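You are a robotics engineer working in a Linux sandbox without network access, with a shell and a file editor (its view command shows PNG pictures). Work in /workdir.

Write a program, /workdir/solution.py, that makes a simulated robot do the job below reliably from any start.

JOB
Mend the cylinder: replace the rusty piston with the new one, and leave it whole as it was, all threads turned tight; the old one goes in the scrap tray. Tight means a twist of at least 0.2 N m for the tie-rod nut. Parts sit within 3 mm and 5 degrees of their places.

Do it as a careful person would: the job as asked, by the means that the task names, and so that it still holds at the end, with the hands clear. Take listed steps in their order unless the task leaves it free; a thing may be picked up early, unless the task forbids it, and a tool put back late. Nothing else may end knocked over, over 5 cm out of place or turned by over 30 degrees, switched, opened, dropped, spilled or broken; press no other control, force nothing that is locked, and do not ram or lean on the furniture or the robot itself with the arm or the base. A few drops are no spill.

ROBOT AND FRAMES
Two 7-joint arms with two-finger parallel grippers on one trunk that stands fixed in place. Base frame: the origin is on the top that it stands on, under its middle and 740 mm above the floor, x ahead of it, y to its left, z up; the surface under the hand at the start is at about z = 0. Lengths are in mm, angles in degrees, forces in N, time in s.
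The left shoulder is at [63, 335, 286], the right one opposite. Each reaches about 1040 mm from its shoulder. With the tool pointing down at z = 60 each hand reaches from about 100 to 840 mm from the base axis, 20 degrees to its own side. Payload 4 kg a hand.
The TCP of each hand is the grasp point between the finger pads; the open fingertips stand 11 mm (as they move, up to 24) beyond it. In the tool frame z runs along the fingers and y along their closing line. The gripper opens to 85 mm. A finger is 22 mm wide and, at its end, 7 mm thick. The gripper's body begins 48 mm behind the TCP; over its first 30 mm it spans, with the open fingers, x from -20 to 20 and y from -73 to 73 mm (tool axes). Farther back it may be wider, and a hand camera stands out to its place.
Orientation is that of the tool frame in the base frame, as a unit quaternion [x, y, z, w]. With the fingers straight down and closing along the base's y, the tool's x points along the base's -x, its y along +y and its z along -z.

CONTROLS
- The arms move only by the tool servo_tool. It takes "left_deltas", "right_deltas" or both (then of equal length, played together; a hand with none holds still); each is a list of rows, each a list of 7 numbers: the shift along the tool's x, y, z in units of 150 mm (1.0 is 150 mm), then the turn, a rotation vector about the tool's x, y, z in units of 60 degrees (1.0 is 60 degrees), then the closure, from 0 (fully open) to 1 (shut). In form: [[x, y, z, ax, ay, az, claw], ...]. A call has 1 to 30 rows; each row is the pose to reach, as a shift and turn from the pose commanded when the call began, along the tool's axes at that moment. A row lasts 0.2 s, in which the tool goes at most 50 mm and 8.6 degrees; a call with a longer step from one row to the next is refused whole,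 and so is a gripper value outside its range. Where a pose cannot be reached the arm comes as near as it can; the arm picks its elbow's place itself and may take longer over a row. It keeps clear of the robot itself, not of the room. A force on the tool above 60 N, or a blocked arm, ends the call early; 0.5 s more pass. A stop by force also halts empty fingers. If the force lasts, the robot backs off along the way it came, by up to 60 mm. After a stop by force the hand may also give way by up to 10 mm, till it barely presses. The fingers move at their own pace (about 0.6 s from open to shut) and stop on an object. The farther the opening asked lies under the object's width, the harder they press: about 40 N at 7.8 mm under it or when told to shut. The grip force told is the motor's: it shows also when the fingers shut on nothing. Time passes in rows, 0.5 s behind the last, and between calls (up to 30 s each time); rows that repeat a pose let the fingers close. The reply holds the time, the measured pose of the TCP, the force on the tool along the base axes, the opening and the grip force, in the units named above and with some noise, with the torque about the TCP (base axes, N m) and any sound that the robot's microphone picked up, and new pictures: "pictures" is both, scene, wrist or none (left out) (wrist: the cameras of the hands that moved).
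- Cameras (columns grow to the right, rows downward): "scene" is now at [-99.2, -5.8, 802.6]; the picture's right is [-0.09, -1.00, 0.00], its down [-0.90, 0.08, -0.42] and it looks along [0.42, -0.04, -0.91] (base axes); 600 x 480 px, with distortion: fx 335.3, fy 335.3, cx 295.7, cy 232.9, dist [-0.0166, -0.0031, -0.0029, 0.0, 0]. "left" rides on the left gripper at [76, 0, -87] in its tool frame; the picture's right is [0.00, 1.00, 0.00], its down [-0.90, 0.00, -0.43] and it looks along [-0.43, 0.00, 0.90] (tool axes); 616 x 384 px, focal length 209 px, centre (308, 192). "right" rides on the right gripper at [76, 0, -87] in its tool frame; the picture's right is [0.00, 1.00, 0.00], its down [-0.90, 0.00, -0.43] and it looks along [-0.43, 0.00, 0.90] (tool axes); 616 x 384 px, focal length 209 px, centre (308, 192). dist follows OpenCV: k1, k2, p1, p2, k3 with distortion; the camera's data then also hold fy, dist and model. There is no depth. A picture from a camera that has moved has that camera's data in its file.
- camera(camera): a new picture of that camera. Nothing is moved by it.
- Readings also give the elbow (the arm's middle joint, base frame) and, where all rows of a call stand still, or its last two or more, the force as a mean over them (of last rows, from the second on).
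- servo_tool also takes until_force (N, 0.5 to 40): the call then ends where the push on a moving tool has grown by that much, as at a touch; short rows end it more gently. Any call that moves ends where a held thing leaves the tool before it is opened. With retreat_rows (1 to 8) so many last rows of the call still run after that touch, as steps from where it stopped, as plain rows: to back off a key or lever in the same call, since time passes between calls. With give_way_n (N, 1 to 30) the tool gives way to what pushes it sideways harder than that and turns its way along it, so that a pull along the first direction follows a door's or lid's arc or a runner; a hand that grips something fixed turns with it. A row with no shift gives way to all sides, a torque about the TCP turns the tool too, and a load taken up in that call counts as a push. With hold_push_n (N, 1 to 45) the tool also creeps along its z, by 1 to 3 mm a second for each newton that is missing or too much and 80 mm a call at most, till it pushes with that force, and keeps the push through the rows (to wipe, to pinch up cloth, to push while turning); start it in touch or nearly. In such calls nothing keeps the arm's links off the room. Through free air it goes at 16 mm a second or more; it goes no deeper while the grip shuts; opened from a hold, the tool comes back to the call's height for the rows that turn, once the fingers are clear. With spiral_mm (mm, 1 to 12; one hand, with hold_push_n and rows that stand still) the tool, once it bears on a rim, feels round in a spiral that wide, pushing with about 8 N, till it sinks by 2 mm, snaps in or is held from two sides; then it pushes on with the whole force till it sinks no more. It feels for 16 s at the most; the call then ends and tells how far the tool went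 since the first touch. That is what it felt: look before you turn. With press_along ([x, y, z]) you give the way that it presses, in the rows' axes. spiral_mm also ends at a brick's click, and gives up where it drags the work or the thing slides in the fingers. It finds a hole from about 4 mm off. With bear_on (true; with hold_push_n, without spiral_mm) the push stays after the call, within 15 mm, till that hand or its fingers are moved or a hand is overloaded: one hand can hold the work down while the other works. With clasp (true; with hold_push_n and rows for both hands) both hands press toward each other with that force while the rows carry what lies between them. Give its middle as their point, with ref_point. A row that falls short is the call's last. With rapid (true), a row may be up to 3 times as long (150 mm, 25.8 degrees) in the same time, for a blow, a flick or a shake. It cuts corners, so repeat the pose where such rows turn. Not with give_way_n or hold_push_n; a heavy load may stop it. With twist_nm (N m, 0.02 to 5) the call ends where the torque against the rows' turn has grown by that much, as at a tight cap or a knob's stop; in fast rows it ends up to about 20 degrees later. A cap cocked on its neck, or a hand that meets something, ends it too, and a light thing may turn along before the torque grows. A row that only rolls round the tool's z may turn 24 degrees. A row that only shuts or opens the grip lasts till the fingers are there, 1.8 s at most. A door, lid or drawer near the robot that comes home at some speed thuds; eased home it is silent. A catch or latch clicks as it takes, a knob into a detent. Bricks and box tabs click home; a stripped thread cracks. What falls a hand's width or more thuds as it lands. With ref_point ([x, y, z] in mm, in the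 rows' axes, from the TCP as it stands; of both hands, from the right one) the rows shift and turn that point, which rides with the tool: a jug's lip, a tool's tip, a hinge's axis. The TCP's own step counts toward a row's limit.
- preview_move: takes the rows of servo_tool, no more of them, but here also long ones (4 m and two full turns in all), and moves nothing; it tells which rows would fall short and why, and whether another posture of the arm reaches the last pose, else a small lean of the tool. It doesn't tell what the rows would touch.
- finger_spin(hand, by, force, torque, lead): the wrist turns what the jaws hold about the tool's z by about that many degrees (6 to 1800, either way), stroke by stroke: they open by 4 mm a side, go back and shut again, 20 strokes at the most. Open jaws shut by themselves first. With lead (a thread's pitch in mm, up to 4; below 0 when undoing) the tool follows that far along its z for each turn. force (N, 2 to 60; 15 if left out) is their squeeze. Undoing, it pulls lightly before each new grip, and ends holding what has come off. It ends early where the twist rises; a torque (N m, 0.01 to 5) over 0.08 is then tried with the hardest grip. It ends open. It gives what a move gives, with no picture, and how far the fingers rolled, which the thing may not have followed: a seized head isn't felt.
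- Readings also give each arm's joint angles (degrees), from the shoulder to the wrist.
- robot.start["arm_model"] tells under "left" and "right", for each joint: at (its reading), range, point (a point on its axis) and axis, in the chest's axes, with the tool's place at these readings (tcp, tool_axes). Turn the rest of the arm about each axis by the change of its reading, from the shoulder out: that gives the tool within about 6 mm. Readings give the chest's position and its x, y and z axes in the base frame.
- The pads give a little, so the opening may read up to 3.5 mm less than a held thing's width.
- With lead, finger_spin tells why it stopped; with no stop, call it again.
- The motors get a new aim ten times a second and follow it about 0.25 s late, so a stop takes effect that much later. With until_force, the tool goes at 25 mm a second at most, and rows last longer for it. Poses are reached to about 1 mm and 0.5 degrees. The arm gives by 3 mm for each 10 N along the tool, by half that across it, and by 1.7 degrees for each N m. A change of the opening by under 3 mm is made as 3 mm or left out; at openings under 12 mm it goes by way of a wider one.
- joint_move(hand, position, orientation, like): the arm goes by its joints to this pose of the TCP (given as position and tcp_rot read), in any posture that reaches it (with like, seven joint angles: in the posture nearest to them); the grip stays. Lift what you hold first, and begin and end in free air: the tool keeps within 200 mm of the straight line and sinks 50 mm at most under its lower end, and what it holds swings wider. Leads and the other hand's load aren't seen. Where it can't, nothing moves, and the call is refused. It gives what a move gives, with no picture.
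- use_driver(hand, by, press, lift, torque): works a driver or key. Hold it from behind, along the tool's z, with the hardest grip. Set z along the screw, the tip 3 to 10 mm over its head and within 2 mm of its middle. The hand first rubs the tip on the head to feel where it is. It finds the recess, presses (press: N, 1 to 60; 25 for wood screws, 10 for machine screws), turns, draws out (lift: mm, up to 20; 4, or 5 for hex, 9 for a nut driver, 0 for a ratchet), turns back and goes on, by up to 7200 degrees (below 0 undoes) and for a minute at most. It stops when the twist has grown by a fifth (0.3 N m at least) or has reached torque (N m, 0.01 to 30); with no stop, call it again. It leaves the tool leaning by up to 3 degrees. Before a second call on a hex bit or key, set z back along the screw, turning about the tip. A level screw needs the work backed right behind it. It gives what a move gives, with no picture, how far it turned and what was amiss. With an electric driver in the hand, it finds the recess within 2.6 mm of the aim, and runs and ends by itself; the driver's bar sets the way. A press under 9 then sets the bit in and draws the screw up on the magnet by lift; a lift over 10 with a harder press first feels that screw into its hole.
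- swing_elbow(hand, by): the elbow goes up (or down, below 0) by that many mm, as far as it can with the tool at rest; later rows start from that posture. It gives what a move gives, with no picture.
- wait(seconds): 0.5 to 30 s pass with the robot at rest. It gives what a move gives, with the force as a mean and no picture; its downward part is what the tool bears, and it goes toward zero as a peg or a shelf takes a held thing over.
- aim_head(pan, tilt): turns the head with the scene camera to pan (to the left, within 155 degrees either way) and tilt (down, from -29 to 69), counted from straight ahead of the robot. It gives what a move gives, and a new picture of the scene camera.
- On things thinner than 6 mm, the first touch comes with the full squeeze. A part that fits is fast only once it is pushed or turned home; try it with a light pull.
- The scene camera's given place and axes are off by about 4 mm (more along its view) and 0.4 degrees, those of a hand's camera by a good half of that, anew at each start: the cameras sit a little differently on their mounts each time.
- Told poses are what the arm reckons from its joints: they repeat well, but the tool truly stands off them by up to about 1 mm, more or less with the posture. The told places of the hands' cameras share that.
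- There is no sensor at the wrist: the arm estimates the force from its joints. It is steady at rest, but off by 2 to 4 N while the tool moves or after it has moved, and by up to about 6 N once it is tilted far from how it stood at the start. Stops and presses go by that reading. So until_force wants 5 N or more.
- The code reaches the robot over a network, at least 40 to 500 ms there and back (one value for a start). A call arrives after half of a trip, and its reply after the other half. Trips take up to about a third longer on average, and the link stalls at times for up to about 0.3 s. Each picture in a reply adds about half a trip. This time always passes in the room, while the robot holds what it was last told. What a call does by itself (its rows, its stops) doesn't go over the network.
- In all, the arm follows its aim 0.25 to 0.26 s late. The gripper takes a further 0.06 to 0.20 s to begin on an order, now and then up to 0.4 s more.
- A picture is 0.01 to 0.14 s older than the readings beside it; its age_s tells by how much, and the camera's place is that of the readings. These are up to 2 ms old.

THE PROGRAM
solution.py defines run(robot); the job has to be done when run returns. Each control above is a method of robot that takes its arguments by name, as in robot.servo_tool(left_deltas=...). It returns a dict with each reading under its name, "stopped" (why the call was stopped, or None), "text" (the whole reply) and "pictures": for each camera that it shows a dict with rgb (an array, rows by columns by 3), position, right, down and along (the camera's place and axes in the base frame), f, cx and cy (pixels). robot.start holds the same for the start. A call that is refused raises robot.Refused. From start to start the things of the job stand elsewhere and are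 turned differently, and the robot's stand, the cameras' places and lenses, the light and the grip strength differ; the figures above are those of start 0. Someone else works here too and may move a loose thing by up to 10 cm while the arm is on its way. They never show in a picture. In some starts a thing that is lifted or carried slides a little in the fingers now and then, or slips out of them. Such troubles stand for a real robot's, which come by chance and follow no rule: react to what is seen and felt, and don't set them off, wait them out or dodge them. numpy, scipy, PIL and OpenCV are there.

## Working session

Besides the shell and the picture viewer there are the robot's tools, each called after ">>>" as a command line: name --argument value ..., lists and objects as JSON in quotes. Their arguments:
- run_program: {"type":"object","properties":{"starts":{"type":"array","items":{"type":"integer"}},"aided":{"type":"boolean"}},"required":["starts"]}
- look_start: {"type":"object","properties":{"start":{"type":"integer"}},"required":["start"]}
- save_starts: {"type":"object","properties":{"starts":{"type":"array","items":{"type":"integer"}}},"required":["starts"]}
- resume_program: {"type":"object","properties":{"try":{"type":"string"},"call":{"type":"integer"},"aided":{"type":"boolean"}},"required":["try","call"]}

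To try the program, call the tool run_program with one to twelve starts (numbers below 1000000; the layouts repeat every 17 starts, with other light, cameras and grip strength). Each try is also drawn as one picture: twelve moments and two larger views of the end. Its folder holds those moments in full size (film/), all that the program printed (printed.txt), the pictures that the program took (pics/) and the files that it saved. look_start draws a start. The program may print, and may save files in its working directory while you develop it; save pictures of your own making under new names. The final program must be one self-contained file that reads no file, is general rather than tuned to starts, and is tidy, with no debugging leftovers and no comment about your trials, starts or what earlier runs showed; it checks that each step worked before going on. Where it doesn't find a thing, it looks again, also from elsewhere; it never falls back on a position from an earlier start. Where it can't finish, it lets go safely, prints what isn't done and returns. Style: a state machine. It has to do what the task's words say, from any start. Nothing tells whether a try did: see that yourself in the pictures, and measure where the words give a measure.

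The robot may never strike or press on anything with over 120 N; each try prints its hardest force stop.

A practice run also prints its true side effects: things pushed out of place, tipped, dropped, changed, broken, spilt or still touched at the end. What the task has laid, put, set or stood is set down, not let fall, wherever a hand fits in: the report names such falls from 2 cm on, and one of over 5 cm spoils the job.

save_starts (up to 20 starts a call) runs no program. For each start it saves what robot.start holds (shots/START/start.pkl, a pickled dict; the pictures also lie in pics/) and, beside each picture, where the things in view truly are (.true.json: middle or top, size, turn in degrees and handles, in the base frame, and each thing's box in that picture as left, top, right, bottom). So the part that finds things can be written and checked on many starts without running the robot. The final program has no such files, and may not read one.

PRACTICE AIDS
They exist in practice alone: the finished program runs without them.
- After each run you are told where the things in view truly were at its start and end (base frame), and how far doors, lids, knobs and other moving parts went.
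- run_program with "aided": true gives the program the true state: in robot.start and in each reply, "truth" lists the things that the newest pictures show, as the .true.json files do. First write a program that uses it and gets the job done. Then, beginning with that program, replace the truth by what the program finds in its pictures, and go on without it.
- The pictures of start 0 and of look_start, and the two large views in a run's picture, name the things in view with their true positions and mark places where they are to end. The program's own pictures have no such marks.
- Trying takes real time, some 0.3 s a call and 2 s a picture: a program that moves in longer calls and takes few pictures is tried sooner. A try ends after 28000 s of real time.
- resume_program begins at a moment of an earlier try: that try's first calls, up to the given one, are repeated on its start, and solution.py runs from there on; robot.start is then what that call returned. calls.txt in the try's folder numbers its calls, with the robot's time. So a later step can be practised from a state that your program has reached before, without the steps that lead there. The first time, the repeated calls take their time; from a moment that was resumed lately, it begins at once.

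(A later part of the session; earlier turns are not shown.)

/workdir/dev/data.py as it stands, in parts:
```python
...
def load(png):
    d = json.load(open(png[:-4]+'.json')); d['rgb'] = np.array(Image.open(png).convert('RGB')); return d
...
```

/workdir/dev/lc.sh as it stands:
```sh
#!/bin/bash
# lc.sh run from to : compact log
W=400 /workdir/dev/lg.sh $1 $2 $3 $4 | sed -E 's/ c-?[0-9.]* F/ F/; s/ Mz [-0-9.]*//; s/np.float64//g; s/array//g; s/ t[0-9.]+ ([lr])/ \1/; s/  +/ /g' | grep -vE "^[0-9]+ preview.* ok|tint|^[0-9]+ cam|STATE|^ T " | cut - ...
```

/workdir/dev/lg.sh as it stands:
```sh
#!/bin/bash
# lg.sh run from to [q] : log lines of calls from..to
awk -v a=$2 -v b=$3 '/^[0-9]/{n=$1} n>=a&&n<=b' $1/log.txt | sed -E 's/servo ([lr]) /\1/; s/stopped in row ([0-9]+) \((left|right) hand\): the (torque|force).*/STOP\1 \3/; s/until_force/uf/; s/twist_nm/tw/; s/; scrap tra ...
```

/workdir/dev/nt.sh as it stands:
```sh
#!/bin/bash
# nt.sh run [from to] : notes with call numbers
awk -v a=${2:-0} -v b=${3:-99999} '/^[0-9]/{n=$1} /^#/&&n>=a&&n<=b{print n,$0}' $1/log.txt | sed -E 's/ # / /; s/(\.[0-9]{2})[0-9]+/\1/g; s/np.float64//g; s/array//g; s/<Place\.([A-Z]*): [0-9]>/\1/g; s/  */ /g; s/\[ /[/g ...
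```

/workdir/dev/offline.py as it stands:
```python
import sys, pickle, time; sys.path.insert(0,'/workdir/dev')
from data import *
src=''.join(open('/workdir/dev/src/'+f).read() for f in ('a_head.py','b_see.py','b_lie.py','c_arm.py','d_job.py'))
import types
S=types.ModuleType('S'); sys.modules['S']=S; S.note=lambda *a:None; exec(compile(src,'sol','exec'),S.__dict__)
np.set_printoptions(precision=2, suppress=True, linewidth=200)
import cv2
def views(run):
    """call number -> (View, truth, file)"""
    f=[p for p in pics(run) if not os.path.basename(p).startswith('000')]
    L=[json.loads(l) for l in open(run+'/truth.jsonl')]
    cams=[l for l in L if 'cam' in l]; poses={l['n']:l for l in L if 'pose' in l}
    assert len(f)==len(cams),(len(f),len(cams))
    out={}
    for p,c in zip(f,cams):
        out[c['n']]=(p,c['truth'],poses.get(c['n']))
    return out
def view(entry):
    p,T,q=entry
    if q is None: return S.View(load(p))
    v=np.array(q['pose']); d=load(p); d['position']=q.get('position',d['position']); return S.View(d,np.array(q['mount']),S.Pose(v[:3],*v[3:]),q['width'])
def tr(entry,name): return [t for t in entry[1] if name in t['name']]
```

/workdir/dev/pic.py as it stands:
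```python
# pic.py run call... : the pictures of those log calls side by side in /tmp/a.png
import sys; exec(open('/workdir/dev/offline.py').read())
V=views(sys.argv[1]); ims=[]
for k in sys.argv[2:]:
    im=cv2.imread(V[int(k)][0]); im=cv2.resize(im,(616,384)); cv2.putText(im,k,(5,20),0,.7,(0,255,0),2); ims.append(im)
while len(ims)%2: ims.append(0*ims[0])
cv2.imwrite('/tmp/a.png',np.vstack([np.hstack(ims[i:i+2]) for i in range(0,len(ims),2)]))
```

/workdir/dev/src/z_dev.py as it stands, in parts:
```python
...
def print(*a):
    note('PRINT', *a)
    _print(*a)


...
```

>>> run_program --starts '[336,353,328,332,326,327,342,334]' --aided true

```text
start 336: the program ran to its end; ended at 6685 s after 3025 calls; force stops 2, the hardest at 96 N; side effects: scrap tray is still touched; cy piston old was dropped, not set down; cy nut0 was dropped, not set down; cy head was dropped, not set down; picture: runs/043_start336/film.png
truly, at the start (base frame, mm): new piston middle [215.0, -356.0, 50.0], turned -142.0 degrees; cylinder head middle [197.0, -161.0, 92.0], turned -90.0 degrees; tie-rod nut middle [173.0, -130.0, 108.0], turned -90.0 degrees; tie-rod nut middle [173.0, -192.0, 108.0], turned -90.0 degrees; tie-rod nut middle [235.0, -130.0, 108.0], turned -90.0 degrees; tie-rod nut middle [235.0, -192.0, 108.0], turned -90.0 degrees; rusty piston middle [204.0, -161.0, 80.0], turned -90.0 degrees; scrap tray top [163.0, 67.0, 4.0], turned -99.0 degrees; stock carton middle [549.0, -478.0, 50.0], turned -90.0 degrees; green solenoid middle [339.0, -541.0, 16.0], turned -99.0 degrees; cylinder leaflet middle [404.0, -161.0, 133.0], turned -90.0 degrees; stock carton middle [549.0, -658.0, 65.0], turned -90.0 degrees; black solenoid middle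 [319.0, -421.0, 16.0], turned -93.0 degrees; stock carton middle [549.0, 156.0, 45.0], turned -91.0 degrees
truly, at the end (base frame, mm): new piston middle [204.0, -161.0, 80.0], turned -138.0 degrees; cylinder head middle [197.0, -161.0, 92.0], turned -90.0 degrees; tie-rod nut middle [286.0, 89.0, 14.0], turned -48.0 degrees; tie-rod nut middle [405.0, 126.0, 14.0], turned -1.0 degrees; tie-rod nut middle [235.0, -130.0, 108.0], turned 79.0 degrees; tie-rod nut middle [274.0, 198.0, 14.0], turned -78.0 degrees; rusty piston middle [146.0, 79.0, 54.0], turned -82.0 degrees; scrap tray top [149.0, 69.0, 4.0], turned -103.0 degrees; green solenoid middle [339.0, -541.0, 16.0], turned -99.0 degrees; black solenoid middle [319.0, -421.0, 16.0], turned -93.0 degrees; stock carton middle [549.0, -658.0, 65.0], turned -90.0 degrees; stock carton middle [549.0, -478.0, 50.0], turned -90.0 degrees
remove_nut: the part has slipped out of the fingers
scrap_piston: the part has slipped out of the fingers
fit_head: the part has slipped out of the fingers
retrieve: the arm falls short
retrieve: the fingers missed the head
fit_head: the head is not where it was
fit_head: the head has slid in the fingers
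_fit_nut_logged: the part has slipped out of the fingers
retrieve: stopped in row 11 (left hand): the force on the tool passed its limit at 95 N (the readings are from after the stop); the commanded pose is now the measured one
search: the nut is not to be found
search: the nut is not to be found
search: the nut is not to be found
retrieve: stopped in row 25 (left hand): the force on the tool passed its limit at 96 N (the readings are from after the stop); the commanded pose is now the measured one
search: the nut is not to be found
search: the nut is not to be found
search: the nut is not to be found
search: the nut is not to be found
retrieve: the fingers met something on the way to the nut
search: the nut is not to be found
search: the nut is not to be found
search: the nut is not to be found
retrieve: the fingers met something on the way to the nut
Not done: not all the nuts are back on and tight; the work has not passed the last check.

start 353: the program ran to its end; ended at 2135 s after 876 calls; force stops 0; side effects: none; picture: runs/043_start353/film.png
truly, at the start (base frame, mm): new piston middle [215.0, -356.0, 50.0], turned -142.0 degrees; cylinder head middle [197.0, -161.0, 92.0], turned -90.0 degrees; tie-rod nut middle [173.0, -130.0, 108.0], turned -90.0 degrees; tie-rod nut middle [173.0, -192.0, 108.0], turned -90.0 degrees; tie-rod nut middle [235.0, -130.0, 108.0], turned -90.0 degrees; tie-rod nut middle [235.0, -192.0, 108.0], turned -90.0 degrees; rusty piston middle [204.0, -161.0, 80.0], turned -90.0 degrees; scrap tray top [163.0, 67.0, 4.0], turned -99.0 degrees; cylinder leaflet middle [404.0, -161.0, 133.0], turned -90.0 degrees; stock carton middle [549.0, 156.0, 45.0], turned -91.0 degrees; green solenoid middle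 [339.0, -541.0, 16.0], turned -99.0 degrees; black solenoid middle [319.0, -421.0, 16.0], turned -93.0 degrees; stock carton middle [549.0, -478.0, 50.0], turned -89.0 degrees; stock carton middle [549.0, -658.0, 65.0], turned -90.0 degrees
truly, at the end (base frame, mm): new piston middle [204.0, -161.0, 80.0], turned 101.0 degrees; cylinder head middle [197.0, -161.0, 92.0], turned -90.0 degrees; tie-rod nut middle [173.0, -130.0, 108.0], turned 164.0 degrees; tie-rod nut middle [173.0, -192.0, 108.0], turned -12.0 degrees; tie-rod nut middle [235.0, -130.0, 108.0], turned -97.0 degrees; tie-rod nut middle [235.0, -192.0, 108.0], turned -37.0 degrees; rusty piston middle [156.0, 69.0, 54.0], turned -37.0 degrees; scrap tray top [163.0, 67.0, 4.0], turned -99.0 degrees; green solenoid middle [339.0, -541.0, 16.0], turned -99.0 degrees; black solenoid middle [319.0, -421.0, 16.0], turned -93.0 degrees; stock carton middle [549.0, -478.0, 50.0], turned -89.0 degrees; stock carton middle [549.0, -658.0, 65.0], turned -90.0 degrees
remove_nut: the part has slipped out of the fingers
remove_head: the part has slipped out of the fingers
scrap_piston: the part has slipped out of the fingers
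retrieve: something is in the way of the rusty piston, or it hangs low
scrap_piston: the rusty piston is out of reach
fit_piston: the new piston has slid in the fingers
The cylinder is mended.

start 328: the program ran to its end; ended at 1606 s after 932 calls; force stops 0; side effects: none; picture: runs/043_start328/film.png
truly, at the start (base frame, mm): new piston middle [356.0, -35.0, 50.0], turned 1.0 degrees; cylinder head middle [247.0, -161.0, 92.0], turned -90.0 degrees; tie-rod nut middle [223.0, -130.0, 108.0], turned -90.0 degrees; tie-rod nut middle [223.0, -192.0, 108.0], turned -90.0 degrees; tie-rod nut middle [285.0, -130.0, 108.0], turned -90.0 degrees; tie-rod nut middle [285.0, -192.0, 108.0], turned -90.0 degrees; rusty piston middle [254.0, -161.0, 80.0], turned -90.0 degrees; scrap tray top [185.0, 169.0, 4.0], turned -90.0 degrees; cylinder leaflet middle [529.0, -160.0, 133.0], turned -92.0 degrees; black solenoid middle [369.0, -421.0, 16.0], turned -93.0 degrees; stock carton middle [599.0, -478.0, 50.0], turned -89.0 degrees; green solenoid middle [389.0, -541.0, 16.0], turned -99.0 degrees; stock carton middle [599.0, 156.0, 45.0], turned -91.0 degrees; stock carton middle [599.0, -658.0, 65.0], turned -90.0 degrees; stock carton middle [599.0, 336.0, 60.0], turned -89.0 degrees
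truly, at the end (base frame, mm): new piston middle [356.0, -35.0, 50.0], turned 1.0 degrees; cylinder head middle [57.0, -166.0, 18.0], turned -50.0 degrees; tie-rod nut middle [146.0, -77.0, 14.0], turned 154.0 degrees; tie-rod nut middle [176.0, -26.0, 11.0], turned -91.0 degrees; tie-rod nut middle [376.0, 155.0, 14.0], turned 35.0 degrees; tie-rod nut middle [271.0, 26.0, 14.0], turned -89.0 degrees; rusty piston middle [385.0, 70.0, 50.0], turned -23.0 degrees; scrap tray top [185.0, 169.0, 4.0], turned -90.0 degrees; green solenoid middle [389.0, -541.0, 16.0], turned -99.0 degrees; black solenoid middle [369.0, -421.0, 16.0], turned -93.0 degrees
remove_nut: the part has slipped out of the fingers
retrieve: the fingers met something on the way to the nut
retrieve: the part has slipped out of the fingers
retrieve: the fingers met something on the way to the nut
retrieve: the fingers met something on the way to the nut
search: the nut is not to be found
scrap_piston: the part has slipped out of the fingers
retrieve: the fingers met something on the way to the rusty piston
retrieve: the fingers met something on the way to the rusty piston
retrieve: the fingers met something on the way to the rusty piston
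The cylinder is mended.

start 332: the program ran to its end; ended at 2407 s after 1136 calls; force stops 0; side effects: none; picture: runs/043_start332/film.png
truly, at the start (base frame, mm): new piston middle [359.0, -107.0, 50.0], turned 142.0 degrees; cylinder head middle [247.0, -211.0, 92.0], turned -90.0 degrees; tie-rod nut middle [223.0, -180.0, 108.0], turned -90.0 degrees; tie-rod nut middle [223.0, -242.0, 108.0], turned -90.0 degrees; tie-rod nut middle [285.0, -180.0, 108.0], turned -90.0 degrees; tie-rod nut middle [285.0, -242.0, 108.0], turned -90.0 degrees; rusty piston middle [254.0, -211.0, 80.0], turned -90.0 degrees; scrap tray top [165.0, 74.0, 4.0], turned -79.0 degrees; stock carton middle [599.0, -528.0, 50.0], turned -90.0 degrees; cylinder leaflet middle [543.0, -213.0, 133.0], turned -92.0 degrees; green solenoid middle [389.0, -591.0, 16.0], turned -99.0 degrees; stock carton middle [599.0, -708.0, 65.0], turned -90.0 degrees; black solenoid middle [369.0, -471.0, 16.0], turned -93.0 degrees; stock carton middle [599.0, 106.0, 45.0], turned -91.0 degrees; stock carton middle [599.0, 286.0, 60.0], turned -90.0 degrees
truly, at the end (base frame, mm): new piston middle [254.0, -211.0, 80.0], turned 166.0 degrees; cylinder head middle [247.0, -211.0, 92.0], turned -90.0 degrees; tie-rod nut middle [223.0, -180.0, 108.0], turned -178.0 degrees; tie-rod nut middle [223.0, -242.0, 108.0], turned -77.0 degrees; tie-rod nut middle [285.0, -180.0, 108.0], turned -143.0 degrees; tie-rod nut middle [285.0, -242.0, 108.0], turned -39.0 degrees; rusty piston middle [167.0, 79.0, 54.0], turned -178.0 degrees; scrap tray top [164.0, 75.0, 4.0], turned -79.0 degrees; black solenoid middle [369.0, -471.0, 16.0], turned -93.0 degrees; green solenoid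 middle [389.0, -591.0, 16.0], turned -99.0 degrees
remove_nut: the part has slipped out of the fingers
scrap_piston: the part has slipped out of the fingers
_fit_nut_logged: the nut is not where it was
_fit_nut_logged: the arm falls short
_fit_nut_logged: the arm falls short
_fit_nut_logged: the part has slipped out of the fingers
retrieve: the part has slipped out of the fingers
retrieve: the part has slipped out of the fingers
The cylinder is mended.

start 326: the program ran to its end; ended at 1500 s after 868 calls; force stops 0; side effects: none; picture: runs/043_start326/film.png
truly, at the start (base frame, mm): new piston middle [384.0, 25.0, 50.0], turned -171.0 degrees; cylinder head middle [247.0, 39.0, 92.0], turned -90.0 degrees; tie-rod nut middle [223.0, 70.0, 108.0], turned -90.0 degrees; tie-rod nut middle [223.0, 8.0, 108.0], turned -90.0 degrees; tie-rod nut middle [285.0, 70.0, 108.0], turned -90.0 degrees; tie-rod nut middle [285.0, 8.0, 108.0], turned -90.0 degrees; rusty piston middle [254.0, 39.0, 80.0], turned -90.0 degrees; scrap tray top [274.0, 376.0, 4.0], turned -127.0 degrees; cylinder leaflet middle [541.0, 40.0, 133.0], turned -89.0 degrees; stock carton middle [599.0, 356.0, 45.0], turned -91.0 degrees; stock carton middle [599.0, 536.0, 60.0], turned -89.0 degrees; black solenoid middle [369.0, -221.0, 16.0], turned -93.0 degrees; scrap tray middle [274.0, 376.0, 15.0], turned -127.0 degrees; stock carton middle [599.0, -278.0, 50.0], turned -89.0 degrees; green solenoid middle [389.0, -341.0, 16.0], turned -99.0 degrees
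truly, at the end (base frame, mm): new piston middle [384.0, 25.0, 50.0], turned -171.0 degrees; cylinder head middle [372.0, -169.0, 23.0], turned -142.0 degrees; tie-rod nut middle [362.0, 135.0, 14.0], turned -128.0 degrees; tie-rod nut middle [218.0, 170.0, 14.0], turned -152.0 degrees; tie-rod nut middle [300.0, 169.0, 14.0], turned -166.0 degrees; tie-rod nut middle [146.0, 122.0, 14.0], turned -97.0 degrees; rusty piston middle [254.0, 39.0, 80.0], turned -90.0 degrees; scrap tray top [274.0, 376.0, 4.0], turned -127.0 degrees; scrap tray middle [274.0, 376.0, 15.0], turned -127.0 degrees; green solenoid middle [389.0, -341.0, 16.0], turned -99.0 degrees
remove_nut: the part has slipped out of the fingers
remove_head: the part has slipped out of the fingers
retrieve: the fingers met something on the way to the head
retrieve: the fingers met something on the way to the head
retrieve: the fingers met something on the way to the head
retrieve: the fingers met something on the way to the head
retrieve: the fingers met something on the way to the head
retrieve: the fingers met something on the way to the head
retrieve: the fingers met something on the way to the head
retrieve: the fingers met something on the way to the head
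retrieve: the fingers met something on the way to the head
retrieve: the fingers met something on the way to the head
retrieve: the fingers met something on the way to the head
retrieve: the fingers met something on the way to the head
retrieve: the fingers met something on the way to the head
retrieve: the fingers met something on the way to the head
Not done: the rusty piston is not in the tray; the new piston is not fitted; the head is not on the cylinder; not all the nuts are back on and tight; the work has not passed the last check.

start 327: the program ran to its end; ended at 1876 s after 1039 calls; force stops 0; side effects: cy piston old was dropped, not set down; picture: runs/043_start327/film.png
truly, at the start (base frame, mm): new piston middle [369.0, -108.0, 50.0], turned -109.0 degrees; cylinder head middle [247.0, -111.0, 92.0], turned -90.0 degrees; tie-rod nut middle [223.0, -80.0, 108.0], turned -90.0 degrees; tie-rod nut middle [223.0, -142.0, 108.0], turned -90.0 degrees; tie-rod nut middle [285.0, -80.0, 108.0], turned -90.0 degrees; tie-rod nut middle [285.0, -142.0, 108.0], turned -90.0 degrees; rusty piston middle [254.0, -111.0, 80.0], turned -90.0 degrees; scrap tray top [193.0, 120.0, 4.0], turned -126.0 degrees; cylinder leaflet middle [573.0, -111.0, 133.0], turned -87.0 degrees; black solenoid middle [369.0, -371.0, 16.0], turned -93.0 degrees; stock carton middle [599.0, -428.0, 50.0], turned -89.0 degrees; green solenoid middle [389.0, -491.0, 16.0], turned -99.0 degrees; scrap tray middle [193.0, 120.0, 15.0], turned -126.0 degrees; stock carton middle [599.0, 206.0, 45.0], turned -91.0 degrees; stock carton middle [599.0, -608.0, 65.0], turned -90.0 degrees
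truly, at the end (base frame, mm): new piston middle [369.0, -108.0, 50.0], turned -109.0 degrees; cylinder head middle [357.0, 27.0, 18.0], turned -45.0 degrees; tie-rod nut middle [268.0, -246.0, 14.0], turned -164.0 degrees; tie-rod nut middle [171.0, -220.0, 14.0], turned -165.0 degrees; tie-rod nut middle [123.0, -148.0, 14.0], turned -7.0 degrees; tie-rod nut middle [352.0, -220.0, 14.0], turned -156.0 degrees; rusty piston middle [258.0, -147.0, 88.0], turned -27.0 degrees; scrap tray top [193.0, 120.0, 4.0], turned -126.0 degrees; green solenoid middle [389.0, -491.0, 16.0], turned -99.0 degrees; black solenoid middle [369.0, -371.0, 16.0], turned -93.0 degrees
remove_nut: the part has slipped out of the fingers
scrap_piston: the part has slipped out of the fingers
retrieve: the fingers met something on the way to the rusty piston
retrieve: the fingers met something on the way to the rusty piston
retrieve: the fingers met something on the way to the rusty piston
retrieve: the fingers met something on the way to the rusty piston
retrieve: the fingers met something on the way to the rusty piston
search: the rusty piston is not to be found
retrieve: the fingers met something on the way to the rusty piston
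retrieve: the fingers met something on the way to the rusty piston
retrieve: the fingers met something on the way to the rusty piston
retrieve: the fingers met something on the way to the rusty piston
retrieve: the fingers met something on the way to the rusty piston
search: the rusty piston is not to be found
retrieve: the fingers met something on the way to the rusty piston
retrieve: the fingers met something on the way to the rusty piston
Not done: the rusty piston is not in the tray; the new piston is not fitted; the head is not on the cylinder; not all the nuts are back on and tight; the work has not passed the last check.

start 342: the program ran to its end; ended at 1438 s after 722 calls; force stops 0; side effects: none; picture: runs/043_start342/film.png
truly, at the start (base frame, mm): new piston middle [171.0, 392.0, 50.0], turned 16.0 degrees; cylinder head middle [153.0, 211.0, 92.0], turned 90.0 degrees; tie-rod nut middle [177.0, 180.0, 108.0], turned 90.0 degrees; tie-rod nut middle [177.0, 242.0, 108.0], turned 90.0 degrees; tie-rod nut middle [115.0, 180.0, 108.0], turned 90.0 degrees; tie-rod nut middle [115.0, 242.0, 108.0], turned 90.0 degrees; rusty piston middle [146.0, 211.0, 80.0], turned 90.0 degrees; scrap tray top [183.0, -94.0, 4.0], turned 54.0 degrees; scrap tray middle [183.0, -94.0, 15.0], turned 54.0 degrees
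truly, at the end (base frame, mm): new piston middle [146.0, 210.0, 80.0], turned -67.0 degrees; cylinder head middle [332.0, 166.0, 18.0], turned 109.0 degrees; tie-rod nut middle [362.0, 343.0, 14.0], turned -118.0 degrees; tie-rod nut middle [235.0, 80.0, 14.0], turned 14.0 degrees; tie-rod nut middle [361.0, 272.0, 14.0], turned 104.0 degrees; tie-rod nut middle [326.0, 3.0, 14.0], turned -106.0 degrees; rusty piston middle [184.0, -82.0, 54.0], turned 94.0 degrees; scrap tray top [183.0, -94.0, 4.0], turned 54.0 degrees
remove_nut: the part has slipped out of the fingers
remove_head: the part has slipped out of the fingers
scrap_piston: the part has slipped out of the fingers
scrap_piston: the arm falls short
fit_piston: the new piston has slid in the fingers
fit_head: the head does not go on
The cylinder is mended.

start 334: the program ran to its end; ended at 1703 s after 710 calls; force stops 0; side effects: cy piston old was dropped, not set down; picture: runs/043_start334/film.png
truly, at the start (base frame, mm): new piston middle [96.0, -223.0, 50.0], turned -8.0 degrees; cylinder head middle [247.0, -111.0, 92.0], turned -90.0 degrees; tie-rod nut middle [223.0, -80.0, 108.0], turned -90.0 degrees; tie-rod nut middle [223.0, -142.0, 108.0], turned -90.0 degrees; tie-rod nut middle [285.0, -80.0, 108.0], turned -90.0 degrees; tie-rod nut middle [285.0, -142.0, 108.0], turned -90.0 degrees; rusty piston middle [254.0, -111.0, 80.0], turned -90.0 degrees; scrap tray top [227.0, 234.0, 4.0], turned -105.0 degrees; cylinder leaflet middle [501.0, -111.0, 133.0], turned -89.0 degrees; stock carton middle [599.0, 206.0, 45.0], turned -91.0 degrees; black solenoid middle [369.0, -371.0, 16.0], turned -93.0 degrees; stock carton middle [599.0, -428.0, 50.0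], turned -89.0 degrees; green solenoid middle [389.0, -491.0, 16.0], turned -99.0 degrees; stock carton middle [599.0, 386.0, 60.0], turned -89.0 degrees; stock carton middle [599.0, -608.0, 65.0], turned -90.0 degrees
truly, at the end (base frame, mm): new piston middle [254.0, -111.0, 80.0], turned 5.0 degrees; cylinder head middle [247.0, -111.0, 92.0], turned -90.0 degrees; tie-rod nut middle [223.0, -80.0, 108.0], turned -76.0 degrees; tie-rod nut middle [223.0, -142.0, 108.0], turned -75.0 degrees; tie-rod nut middle [285.0, -80.0, 108.0], turned -85.0 degrees; tie-rod nut middle [285.0, -142.0, 108.0], turned -76.0 degrees; rusty piston middle [230.0, 257.0, 54.0], turned -68.0 degrees; scrap tray top [230.0, 256.0, 4.0], turned -103.0 degrees; green solenoid middle [389.0, -491.0, 16.0], turned -99.0 degrees; black solenoid middle [369.0, -371.0, 16.0], turned -93.0 degrees
remove_nut: the part has slipped out of the fingers
remove_head: the part has slipped out of the fingers
scrap_piston: the part has slipped out of the fingers
The cylinder is mended.
```

```bash
cd /workdir && grep -n "passed its limit\|the force on the tool pa" runs/043_start336/log.txt | cut -c1-220; W=170 dev/nt.sh runs/043_start336 | grep -v "tint\|STATE" | awk '/_fit_nut_logged/{f=1} f' | head -50
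```

```text
1324:# PRINT retrieve: stopped in row 11 (left hand): the force on the tool passed its limit at 95 N (the readings are from after the stop); the commanded pose is now the measured one
2288:# PRINT retrieve: stopped in row 25 (left hand): the force on the tool passed its limit at 96 N (the readings are from after the stop); the commanded pose is now the measured one
974 PRINT _fit_nut_logged: the part has slipped out of the fingers
985 examine [343.98 67.99] 3 []
985 astray 0.66 [404.57 126.39 0 ] ((179.58), 152.08)
995 examine [404.57 126.39] 3 []
995 astray 0.68 [405.16 126.01 1.23] ((177.12), -177.95)
1003 righting 180.0 76 [405.16 126.01 26.23 -177.96 -32 0 ] [299.89 259.16 21 63.55 44 0 ]
1005 PRINT retrieve: stopped in row 11 (left hand): the force on the tool passed its limit at 95 N (the readings are from after the stop); the commanded pose is now the m
1010 examine [405.16 126.01] 0 []
1013 changes (0.31, ([365, 84])) (0.21, ([119, 411])) (0.2, ([125, -387])) (0.2, ([227, -573])) (0.4, ([254, -63])) (0.33, ([260, 0])) (0.22, ([362, 75])) (0.2, ([215, -2
1022 examine [260 0] 3 []
1022 astray 0.29 [214.68 -50.34 0.08] ((89.91), 139.49)
1031 examine [214.68 -50.34] 3 []
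1031 astray 0.29 [213.58 -55.28 0 ] ((75.22), 38.23)
1040 examine [365 84] 2 []
1040 astray 0.37 [396.34 66.17 2.93] ((90.00), -46.47)
1043 examine [396.34 66.17] 0 []
1053 examine [254 -63] 3 []
1053 astray 0.34 [213.74 -57.11 0 ] ((72.47), 29.92)
1062 examine [213.74 -57.11] 3 []
1062 astray 0.3 [212.92 -55.54 0 ] ((74.04), 34.21)
1071 examine [209 33] 3 []
1071 astray 0.18 [240.45 23.42 4 ] ((74.04), -53.09)
1080 examine [224 -342] 3 []
1080 astray 0.05 [217.79 -340.99 3.2 ] ((1.44), 152.95)
1089 examine [230 174] 3 []
1089 astray 0.0 None False
1098 examine [119 411] 3 []
1098 astray 0.21 [159.51 442.23 4 ] ((73.98), 82.30)
1107 examine [215 -24] 3 []
1107 astray 0.24 [187.62 -66.84 1.33] ((73.95), 82.60)
1120 examine [125 -387] 3 []
1120 astray 0.2 [107.42 -378 4 ] ((74.67), 139.63)
1129 examine [280.5 -96.56] 3 []
1129 astray 0.32 [274.06 -75.26 1 ] ((4.89), -79.84)
1138 examine [274.06 -75.26] 3 []
1138 astray 0.3 [273.99 -73.84 0 ] ((2.40), -155.64)
1147 examine [186.53 -62.36] 3 []
1147 astray 0.2 [213.49 -45.9 2.57] ((74.02), 135.38)
1156 examine [297.86 -195.04] 3 []
1156 astray 0.22 [312.04 -138.44 4 ] ((74.19), 136.27)
1165 examine [203.89 -160.84] 3 []
1165 astray 0.0 None False
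1174 examine [109.92 -126.64] 3 []
1174 astray 0.26 [162.51 -106.51 1.02] ((0.43), 50.14)
1183 examine [221.26 -259.32] 3 []
1183 astray 0.25 [166.45 -223.39 0.73] ((93.99), -78.41)
1192 examine [127.29 -225.12] 3 []
1192 astray 0.21 [135.61 -225.14 0 ] ((73.95), 1.92)
1192 PRINT search: the nut is not to be found
1198 examine [405.16 126.01] 0 []
```

```bash
cd /workdir && dev/lc.sh runs/043_start336 966 1012 | cut -c1-170; grep -A1 -E "^100[456] " runs/043_start336/log.txt | cut -c1-200; python3 dev/pic.py runs/043_start336 989 992 995
```

```text
966 l n=2 o=45 p 333 235.2 58.6 h-99.1 t0.3 F 0.3 0.7 0.7 w 44.9 0.1 
968 l n=1 o=45 p 334 236.1 53.4 h-99.1 t-0.3 F -0.5 0.7 1.2 w 44.9 0 
969 l n=1 o=45 p 333.4 235.7 52.7 h-99.1 t0.1 F 0.2 0 0.5 w 44.9 0.1 
970 luf=9 n=7 o=45 p 333.7 235.6 20.8 h-99.2 t0.1 F 0.1 1.3 -0.9 w 44.9 0.1 
971 l n=2 o=15 p 333.7 235.5 20.7 h-99.2 t0.1 F -0.3 1.5 -0.7 w 25 43.9 
972 luf=20 n=3 o=15 p 334 235.6 36.1 h-99.2 t0.1 F 0 0.4 -0.7 w 25 44.1 
973 l n=7 o=15 p 333.3 235.2 169.7 h-99.1 t0.1 F -0.1 1 0.1 w 25 44.5 
974 l n=18 o=15 p 344 68 167.9 h-46.3 t-0.3 F 0.3 0.7 0.9 w 14.8 0 stopped in row 8 (left hand): the held t heard: thud
# PRINT _fit_nut_logged: the part has slipped out of the fingers
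975 l n=2 o=24 p 344.5 67.6 167.9 h-46.3 t-0.2 F -0.4 0.1 0.4 w 24.2 0 
976 l n=1 o=24 p 344.3 67.5 170.3 h-46.3 t-0.2 F -0.8 0.5 0.2 w 24.2 0 
978 l n=15 o=66 p 343.3 68.2 134.4 h-142.8 t-0.1 F 0.2 -0.2 -1.3 w 66.3 0 
981 l n=19 o=66 p 343.9 68.3 135.6 h-42.6 t-0.2 F -0.1 0.6 0.8 w 66.3 0 
984 l n=18 o=66 p 343.9 68.1 134.9 h57.2 t-0.1 F 0.9 1.3 -1.2 w 66.3 0 
# examine [343.98 67.99] 3 []
# astray 0.66 [404.57 126.39 0. ] ((179.58263534003962), 152.08704451541388)
987 l n=30 o=66 p 405.1 126.1 170.1 h-130.6 t-0.4 F 1.5 1.2 0.6 w 66.3 0 
988 l n=1 o=66 p 404.6 126.5 135.3 h-130.6 t-0.4 F 1 1.4 0.1 w 66.3 0.1 
991 l n=14 o=66 p 404.6 126.2 135.3 h-60.5 t12.1 F -0.7 0.1 -0.4 w 66.3 0 
994 l n=22 o=66 p 404.4 126.3 134.9 h69.3 t12.1 F -0.6 -0.9 -0.1 w 66.3 0.1 
# examine [404.57 126.39] 3 []
# astray 0.68 [405.16 126.01 1.23] ((177.12164888280424), -177.95654741364388)
1003 preview l n=18 o=25 SHORT left hand would fall short: row 16, 17, 18 (row 16: joint 4 at its end (1 is at the shoulder); short by 19 mm and 20 de
# righting 180 76 [ 405.16 126.01 26.23 -177.96 -32. 0. ] [299.89 259.16 21. 63.55 44. 0. ]
1004 l n=30 o=42 p 406.3 124.6 172.9 h-126.4 t-21.6 F 4 -1 5.7 w 42.5 0 
1005 l n=12 o=42 p 410.9 112.5 147.5 h-173.4 t-24.5 F -5.2 1.9 -4 w 42.5 0.1 STOP11 force
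# PRINT retrieve: STOP11 force
1006 l n=2 o=51 p 410.8 115 152.9 h-176 t-29.2 F 0.8 -0.9 -2.2 w 51.5 0 stops so far: 1, the hardest at 95 N
1007 l n=2 o=51 p 408.9 114.6 175.9 h-175.8 t-29.2 F 0.1 -0.5 -1.6 w 51.5 0.2 stops so far: 1, the hardest at 95 N
1009 l n=29 o=85 p 278 540.8 388.2 h0.2 t0.1 F -0.8 1 -0.1 w 85 0.1 stops so far: 1, the hardest at 95 N
1010 t2103.4 joint l p 277.8 540.5 388.5 h0 t-0.1 F 0.4 0.7 -0.5 w 85 0.1 stops so far: 1, the hardest at 95 N
# examine [405.16 126.01] 0 []
1004 t2089.1 servo l  n=30 o=42 p 406.3 124.6 172.9 h-126.4 t-21.6 c-0.2 F 4.0 -1.0 5.7 Mz 0.33 w 42.5 0.0 q 19 29 -39 105 42 67 47  
1005 t2092.0 servo l  n=12 o=42 p 410.9 112.5 147.5 h-173.4 t-24.5 c7.7 F -5.2 1.9 -4.0 Mz -0.28 w 42.5 0.1 q 5 20 -46 128 67 32 67 stopped in row 11 (left hand): the force stops so far: 1, the hardes
# PRINT retrieve: stopped in row 11 (left hand): the force on the tool passed its limit at 95 N (the readings are from after the stop); the commanded pose is now the measured one
1006 t2093.4 servo l  n=2 o=51 p 410.8 115.0 152.9 h-176.0 t-29.2 c5.9 F 0.8 -0.9 -2.2 Mz -0.3 w 51.5 0.0 q 9 19 -44 131 74 34 60  stops so far: 1, the hardest at 95 N
1007 t2094.6 servo l  n=2 o=51 p 408.9 114.6 175.9 h-175.8 t-29.2 c5.8 F 0.1 -0.5 -1.6 Mz -0.25 w 51.5 0.2 q 6 16 -47 129 66 35 69  stops so far: 1, the hardest at 95 N
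```

View /workdir/runs/043_start336/film.png

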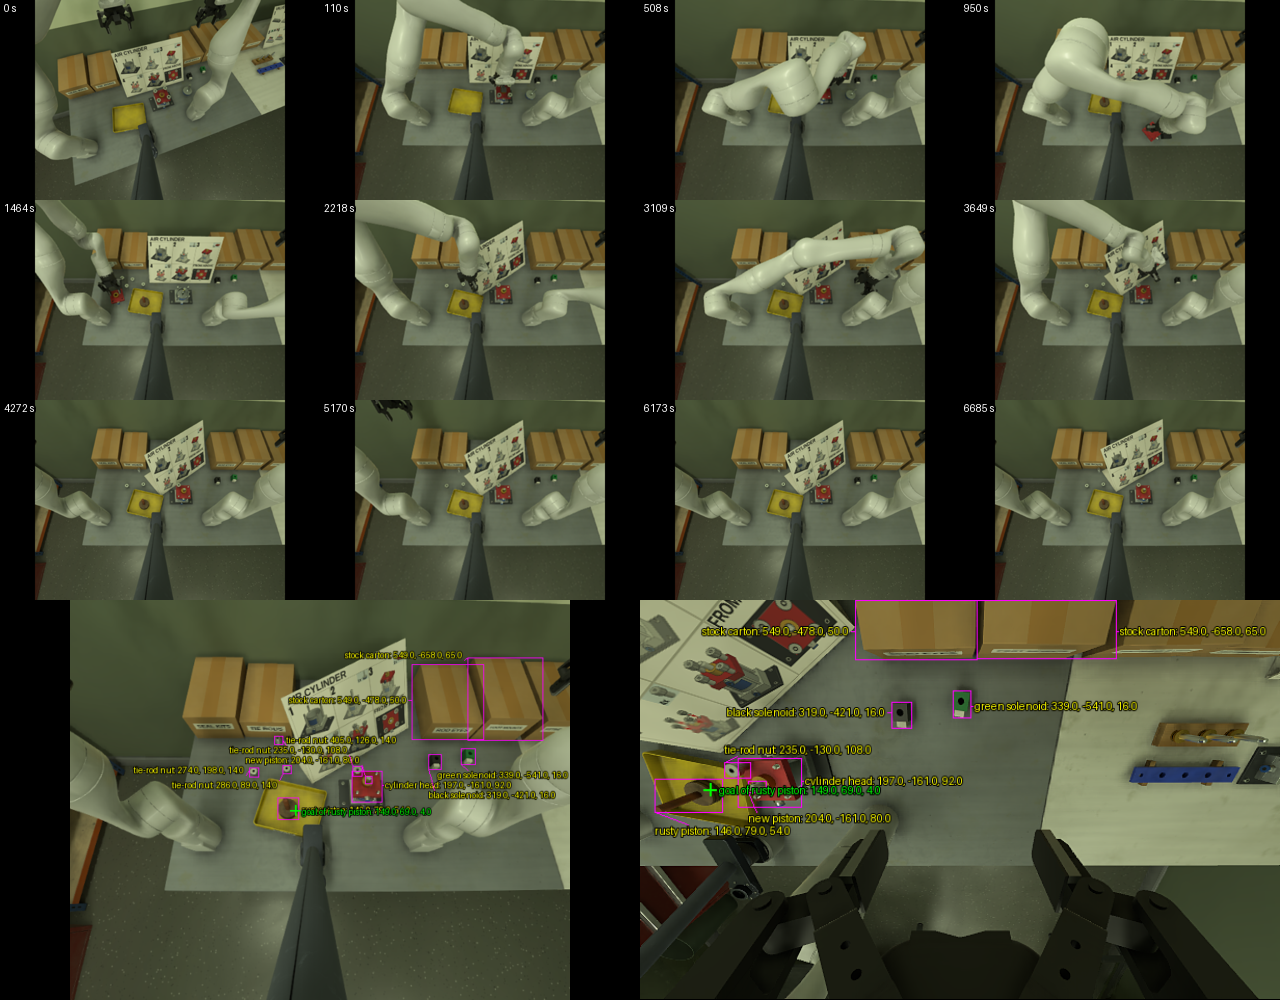

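```bash
cd /workdir && W=150 dev/nt.sh runs/043_start326 | grep -v "tint\|STATE" | awk '/remove_head/{f=1} f' | head -24; W=150 dev/nt.sh runs/043_start327 | grep -v "tint\|STATE" | awk '/scrap_piston/{f=1} f' | head -24; grep "  T " runs/043_start326/log.txt | tail -1 | tr ';' '\n' | grep head; grep "  T " runs/043_start327/log.txt | tail -3 | tr ';' '\n' | grep rusty; python3 - <<'E'
import json,glob
for f in sorted(glob.glob('/workdir/shots/13/pics/*scene*.true.json')+glob.glob('/workdir/shots/13/*scene*.true.json'))[:1]:
    d=json.load(open(f))
    for t in (d if isinstance(d,list) else d.get('things',d)):
        if 'leaflet' in str(t): print(t)
E
```

```text
226 PRINT remove_head: the part has slipped out of the fingers
237 examine [290.78 -152.93] 3 []
237 astray 0.95 [361.68 -162.83 0.08] ((177.69), 6.61)
247 examine [361.68 -162.83] 3 []
247 astray 0.93 [359.88 -164.13 0 ] ((179.63), 32.56)
269 righting 90.0 0.0 [400.88 -203.73 28 136 -32 0 ] [146.22 -104.83 99 189.05 -32 0 ]
271 PRINT retrieve: the fingers met something on the way to the head
285 examine [359.88 -164.13] 3 []
285 astray 0.85 [360.55 -163.78 0 ] ((179.73), -135.15)
307 righting 90.0 0.0 [401.55 -203.38 28 136 -32 0 ] [146.22 -104.83 99 -90.95 -32 0 ]
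309 PRINT retrieve: the fingers met something on the way to the head
323 examine [360.55 -163.78] 3 []
323 astray 0.78 [360.92 -163.24 0.36] ((179.81), -149.51)
345 righting 90.0 0.0 [401.92 -202.83 28.36 136 -32 0 ] [146.22 -104.83 99 189.05 -32 0 ]
349 PRINT retrieve: the fingers met something on the way to the head
363 examine [360.92 -163.24] 3 []
363 astray 0.7 [360.81 -163.96 0 ] ((179.68), -144.03)
385 righting 90.0 0.0 [401.82 -203.55 28 136 -12 0 ] [38.22 147.17 99 132.61 -12 0 ]
390 PRINT retrieve: the fingers met something on the way to the head
404 examine [360.81 -163.96] 3 []
404 astray 0.62 [360.54 -164.11 0 ] ((179.51), -122.56)
426 righting 90.0 0.0 [401.54 -203.7 28 136 -32 0 ] [146.22 -104.83 99 229.05 -32 0 ]
429 PRINT retrieve: the fingers met something on the way to the head
443 examine [360.54 -164.11] 3 []
260 PRINT scrap_piston: the part has slipped out of the fingers
271 examine [230.28 23.11] 3 []
271 astray 0.2 [177.15 24.56 0.86] ((85.10), 150.82)
277 changes (0.15, ([314, -210])) (0.09, ([-37, 339])) (0.07, ([299, -210])) (0.07, ([434, -18]))
287 examine [314 -210] 3 []
287 astray 0.62 [258.35 -147.93 46.7 ] ((76.85), -84.61)
296 examine [258.35 -147.93] 3 []
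296 astray 0.63 [257.72 -147.07 48.08] ((78.91), -84.64)
315 righting 78.91 78.91 [257.72 -147.07 87.63 -84.65 -22 0 ] [386.6 189.35 67 56.7 56.91 0 ]
321 PRINT retrieve: the fingers met something on the way to the rusty piston
337 examine [257.72 -147.07] 3 []
337 astray 0.56 [257.96 -147.31 47.75] ((78.07), -84.95)
356 righting 78.07 78.07 [257.96 -147.31 87.92 -84.95 -22 0 ] [386.6 189.35 67 56.7 56.07 0 ]
362 PRINT retrieve: the fingers met something on the way to the rusty piston
378 examine [257.96 -147.31] 3 []
378 astray 0.48 [257.85 -147.46 47.8 ] ((78.42), -84.14)
397 righting 78.43 78.43 [257.85 -147.46 87.7 -84.15 -22 0 ] [386.6 189.35 67 56.7 56.43 0 ]
399 PRINT retrieve: the fingers met something on the way to the rusty piston
415 examine [257.85 -147.46] 3 []
415 astray 0.4 [258.29 -146.97 47.58] ((78.37), -85.04)
434 righting 78.38 78.38 [258.29 -146.97 87.53 -85.04 -22 0 ] [386.6 189.35 67 56.7 56.38 0 ]
436 PRINT retrieve: the fingers met something on the way to the rusty piston
452 examine [258.29 -146.97] 3 []
452 astray 0.31 [257.75 -147.34 47.79] ((78.54), -84.70)
 head 372,-169,23 y-142.0 t164
 rusty 258,-147,88 y-27.0 t78
 rusty 258,-147,88 y-27.0 t78
 rusty 258,-147,88 y-27.0 t78
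{'name': 'cylinder leaflet', 'centre': [404.0, -161.0, 133.0], 'size': [420.0, 193.0, 265.0], 'yaw': -90.0, 'tilt': 0, 'foot_top_z': [0.0, 265.0], 'box': [160, 80, 324, 227]}
```

```bash
cd /workdir && python3 dev/pic.py runs/043_start326 241 244 247 && cp /tmp/a.png /tmp/b.png; dev/lc.sh runs/043_start326 269 276 | cut -c1-130; dev/lc.sh runs/043_start326 385 392 | cut -c1-130;  dev/lc.sh runs/043_start327 315 324 | cut -c1-130; python3 dev/pic.py runs/043_start327 290 293 296; python3 -c "
from PIL import Image
a,b=Image.open('/tmp/b.png'),Image.open('/tmp/a.png')
o=Image.new('RGB',(max(a.width,b.width),a.height+b.height)); o.paste(a,(0,0)); o.paste(b,(0,a.height)); o.thumbnail((1500,1500)); o.save('/tmp/a.png'); print(o.size)"
```

```text
# righting 90 0 [ 400.88 -203.73 28. 136. -32. 0. ] [ 146.22 -104.83 99. 189.05 -32. 0. ]
270 r n=28 o=33 p 400.5 -204.1 110.6 h135.7 t-31.9 F 0.3 0 2.4 w 32.8 0 
271 ruf=9 n=17 o=33 p 401.3 -204 46.5 h135.7 t-31.8 F 1.5 -0.6 3.8 w 32.8 0.2 stopped in row 16 (right hand): the forc 
# PRINT retrieve: the fingers met something on the way to the head
272 r n=2 o=42 p 401.3 -204 46.4 h135.7 t-31.8 F 2.1 -1 2.1 w 41.6 0.1 
273 r n=7 o=42 p 400.4 -203.2 169.9 h135.7 t-31.7 F 0.2 -1.5 -0.6 w 41.6 0 
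275 r n=24 o=85 p 281 -539.6 391.7 h0.2 t0.2 F 2.1 0.9 1.5 w 85.1 0 
276 t661.7 joint r p 281.3 -539.7 391.6 h0.5 t0.1 F 0.2 -0.6 0.8 w 85.1 0 
# righting 90 0 [ 401.82 -203.55 28. 136. -12. 0. ] [ 38.22 147.17 99. 132.61 -12. 0. ]
386 r n=27 o=33 p 402.6 -203.5 111.1 h136 t-12 F -0.3 -1.1 1.5 w 33.3 0 
387 r n=1 o=33 p 402.7 -203.9 111.4 h136 t-12.1 F 0.1 -0.8 2.4 w 33.3 0.1 
388 r n=1 o=33 p 402.5 -203.8 110.3 h136 t-12.1 F 1 -0.2 2.5 w 33.3 0 
389 r n=1 o=33 p 401.4 -203.8 110.3 h136 t-12.1 F 1.3 -0.5 1.4 w 33.3 0.1 
390 ruf=9 n=17 o=33 p 402.1 -203.7 44.3 h136 t-12 F -0.5 -0.4 3.6 w 33.3 0.6 stopped in row 16 (right hand): the forc 
# PRINT retrieve: the fingers met something on the way to the head
391 r n=2 o=42 p 402.1 -203.8 44.3 h136 t-12 F 0.9 0.1 1.9 w 42.4 0.1 
392 r n=7 o=42 p 402.1 -203 170 h136 t-12.1 F 0 -0.8 1.4 w 42.4 0.1 
# righting 78.91 78.91 [ 257.72 -147.07 87.63 -84.65 -22. 0. ] [386.6 189.35 67. 56.7 56.91 0. ]
316 l n=18 o=33 p 258.3 -146.7 172.6 h-84.5 t-22.4 F 0.2 -1.4 0.2 w 32.8 0.2 
317 l n=1 o=33 p 258.2 -146.5 173.1 h-84.5 t-21.8 F 0.7 -0.5 -0.1 w 32.8 0 
318 l n=1 o=33 p 258.1 -146.6 173.2 h-84.5 t-21.8 F 0.6 -0.5 -0.2 w 32.8 0.1 
319 l n=1 o=33 p 257.3 -147.7 172.8 h-84.8 t-22.1 F 0.3 -0.8 -0.6 w 32.8 0.1 
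320 l n=1 o=33 p 257.7 -147.5 173 h-84.8 t-22.1 F 0.8 -1.1 -0.1 w 32.8 0 
321 luf=9 n=18 o=33 p 257.5 -147.9 107.3 h-84.9 t-22 F -0.4 -2.8 1.5 w 32.8 0.1 STOP16 force
# PRINT retrieve: the fingers met something on the way to the rusty piston
322 l n=2 o=42 p 257 -146.8 106.5 h-84.8 t-21.9 F -3.7 -1.2 -2 w 42.1 0.1 
323 l n=4 o=42 p 258.5 -146.9 170.3 h-84.9 t-21.9 F -1.3 -1.3 -0.8 w 42.1 0 
324 preview l n=17 o=85 SHORT left hand would fall short: row 2 (row 2: joint 6 at its end (1 is at the shoulder); short by 7 mm a
(1203, 1500)
```

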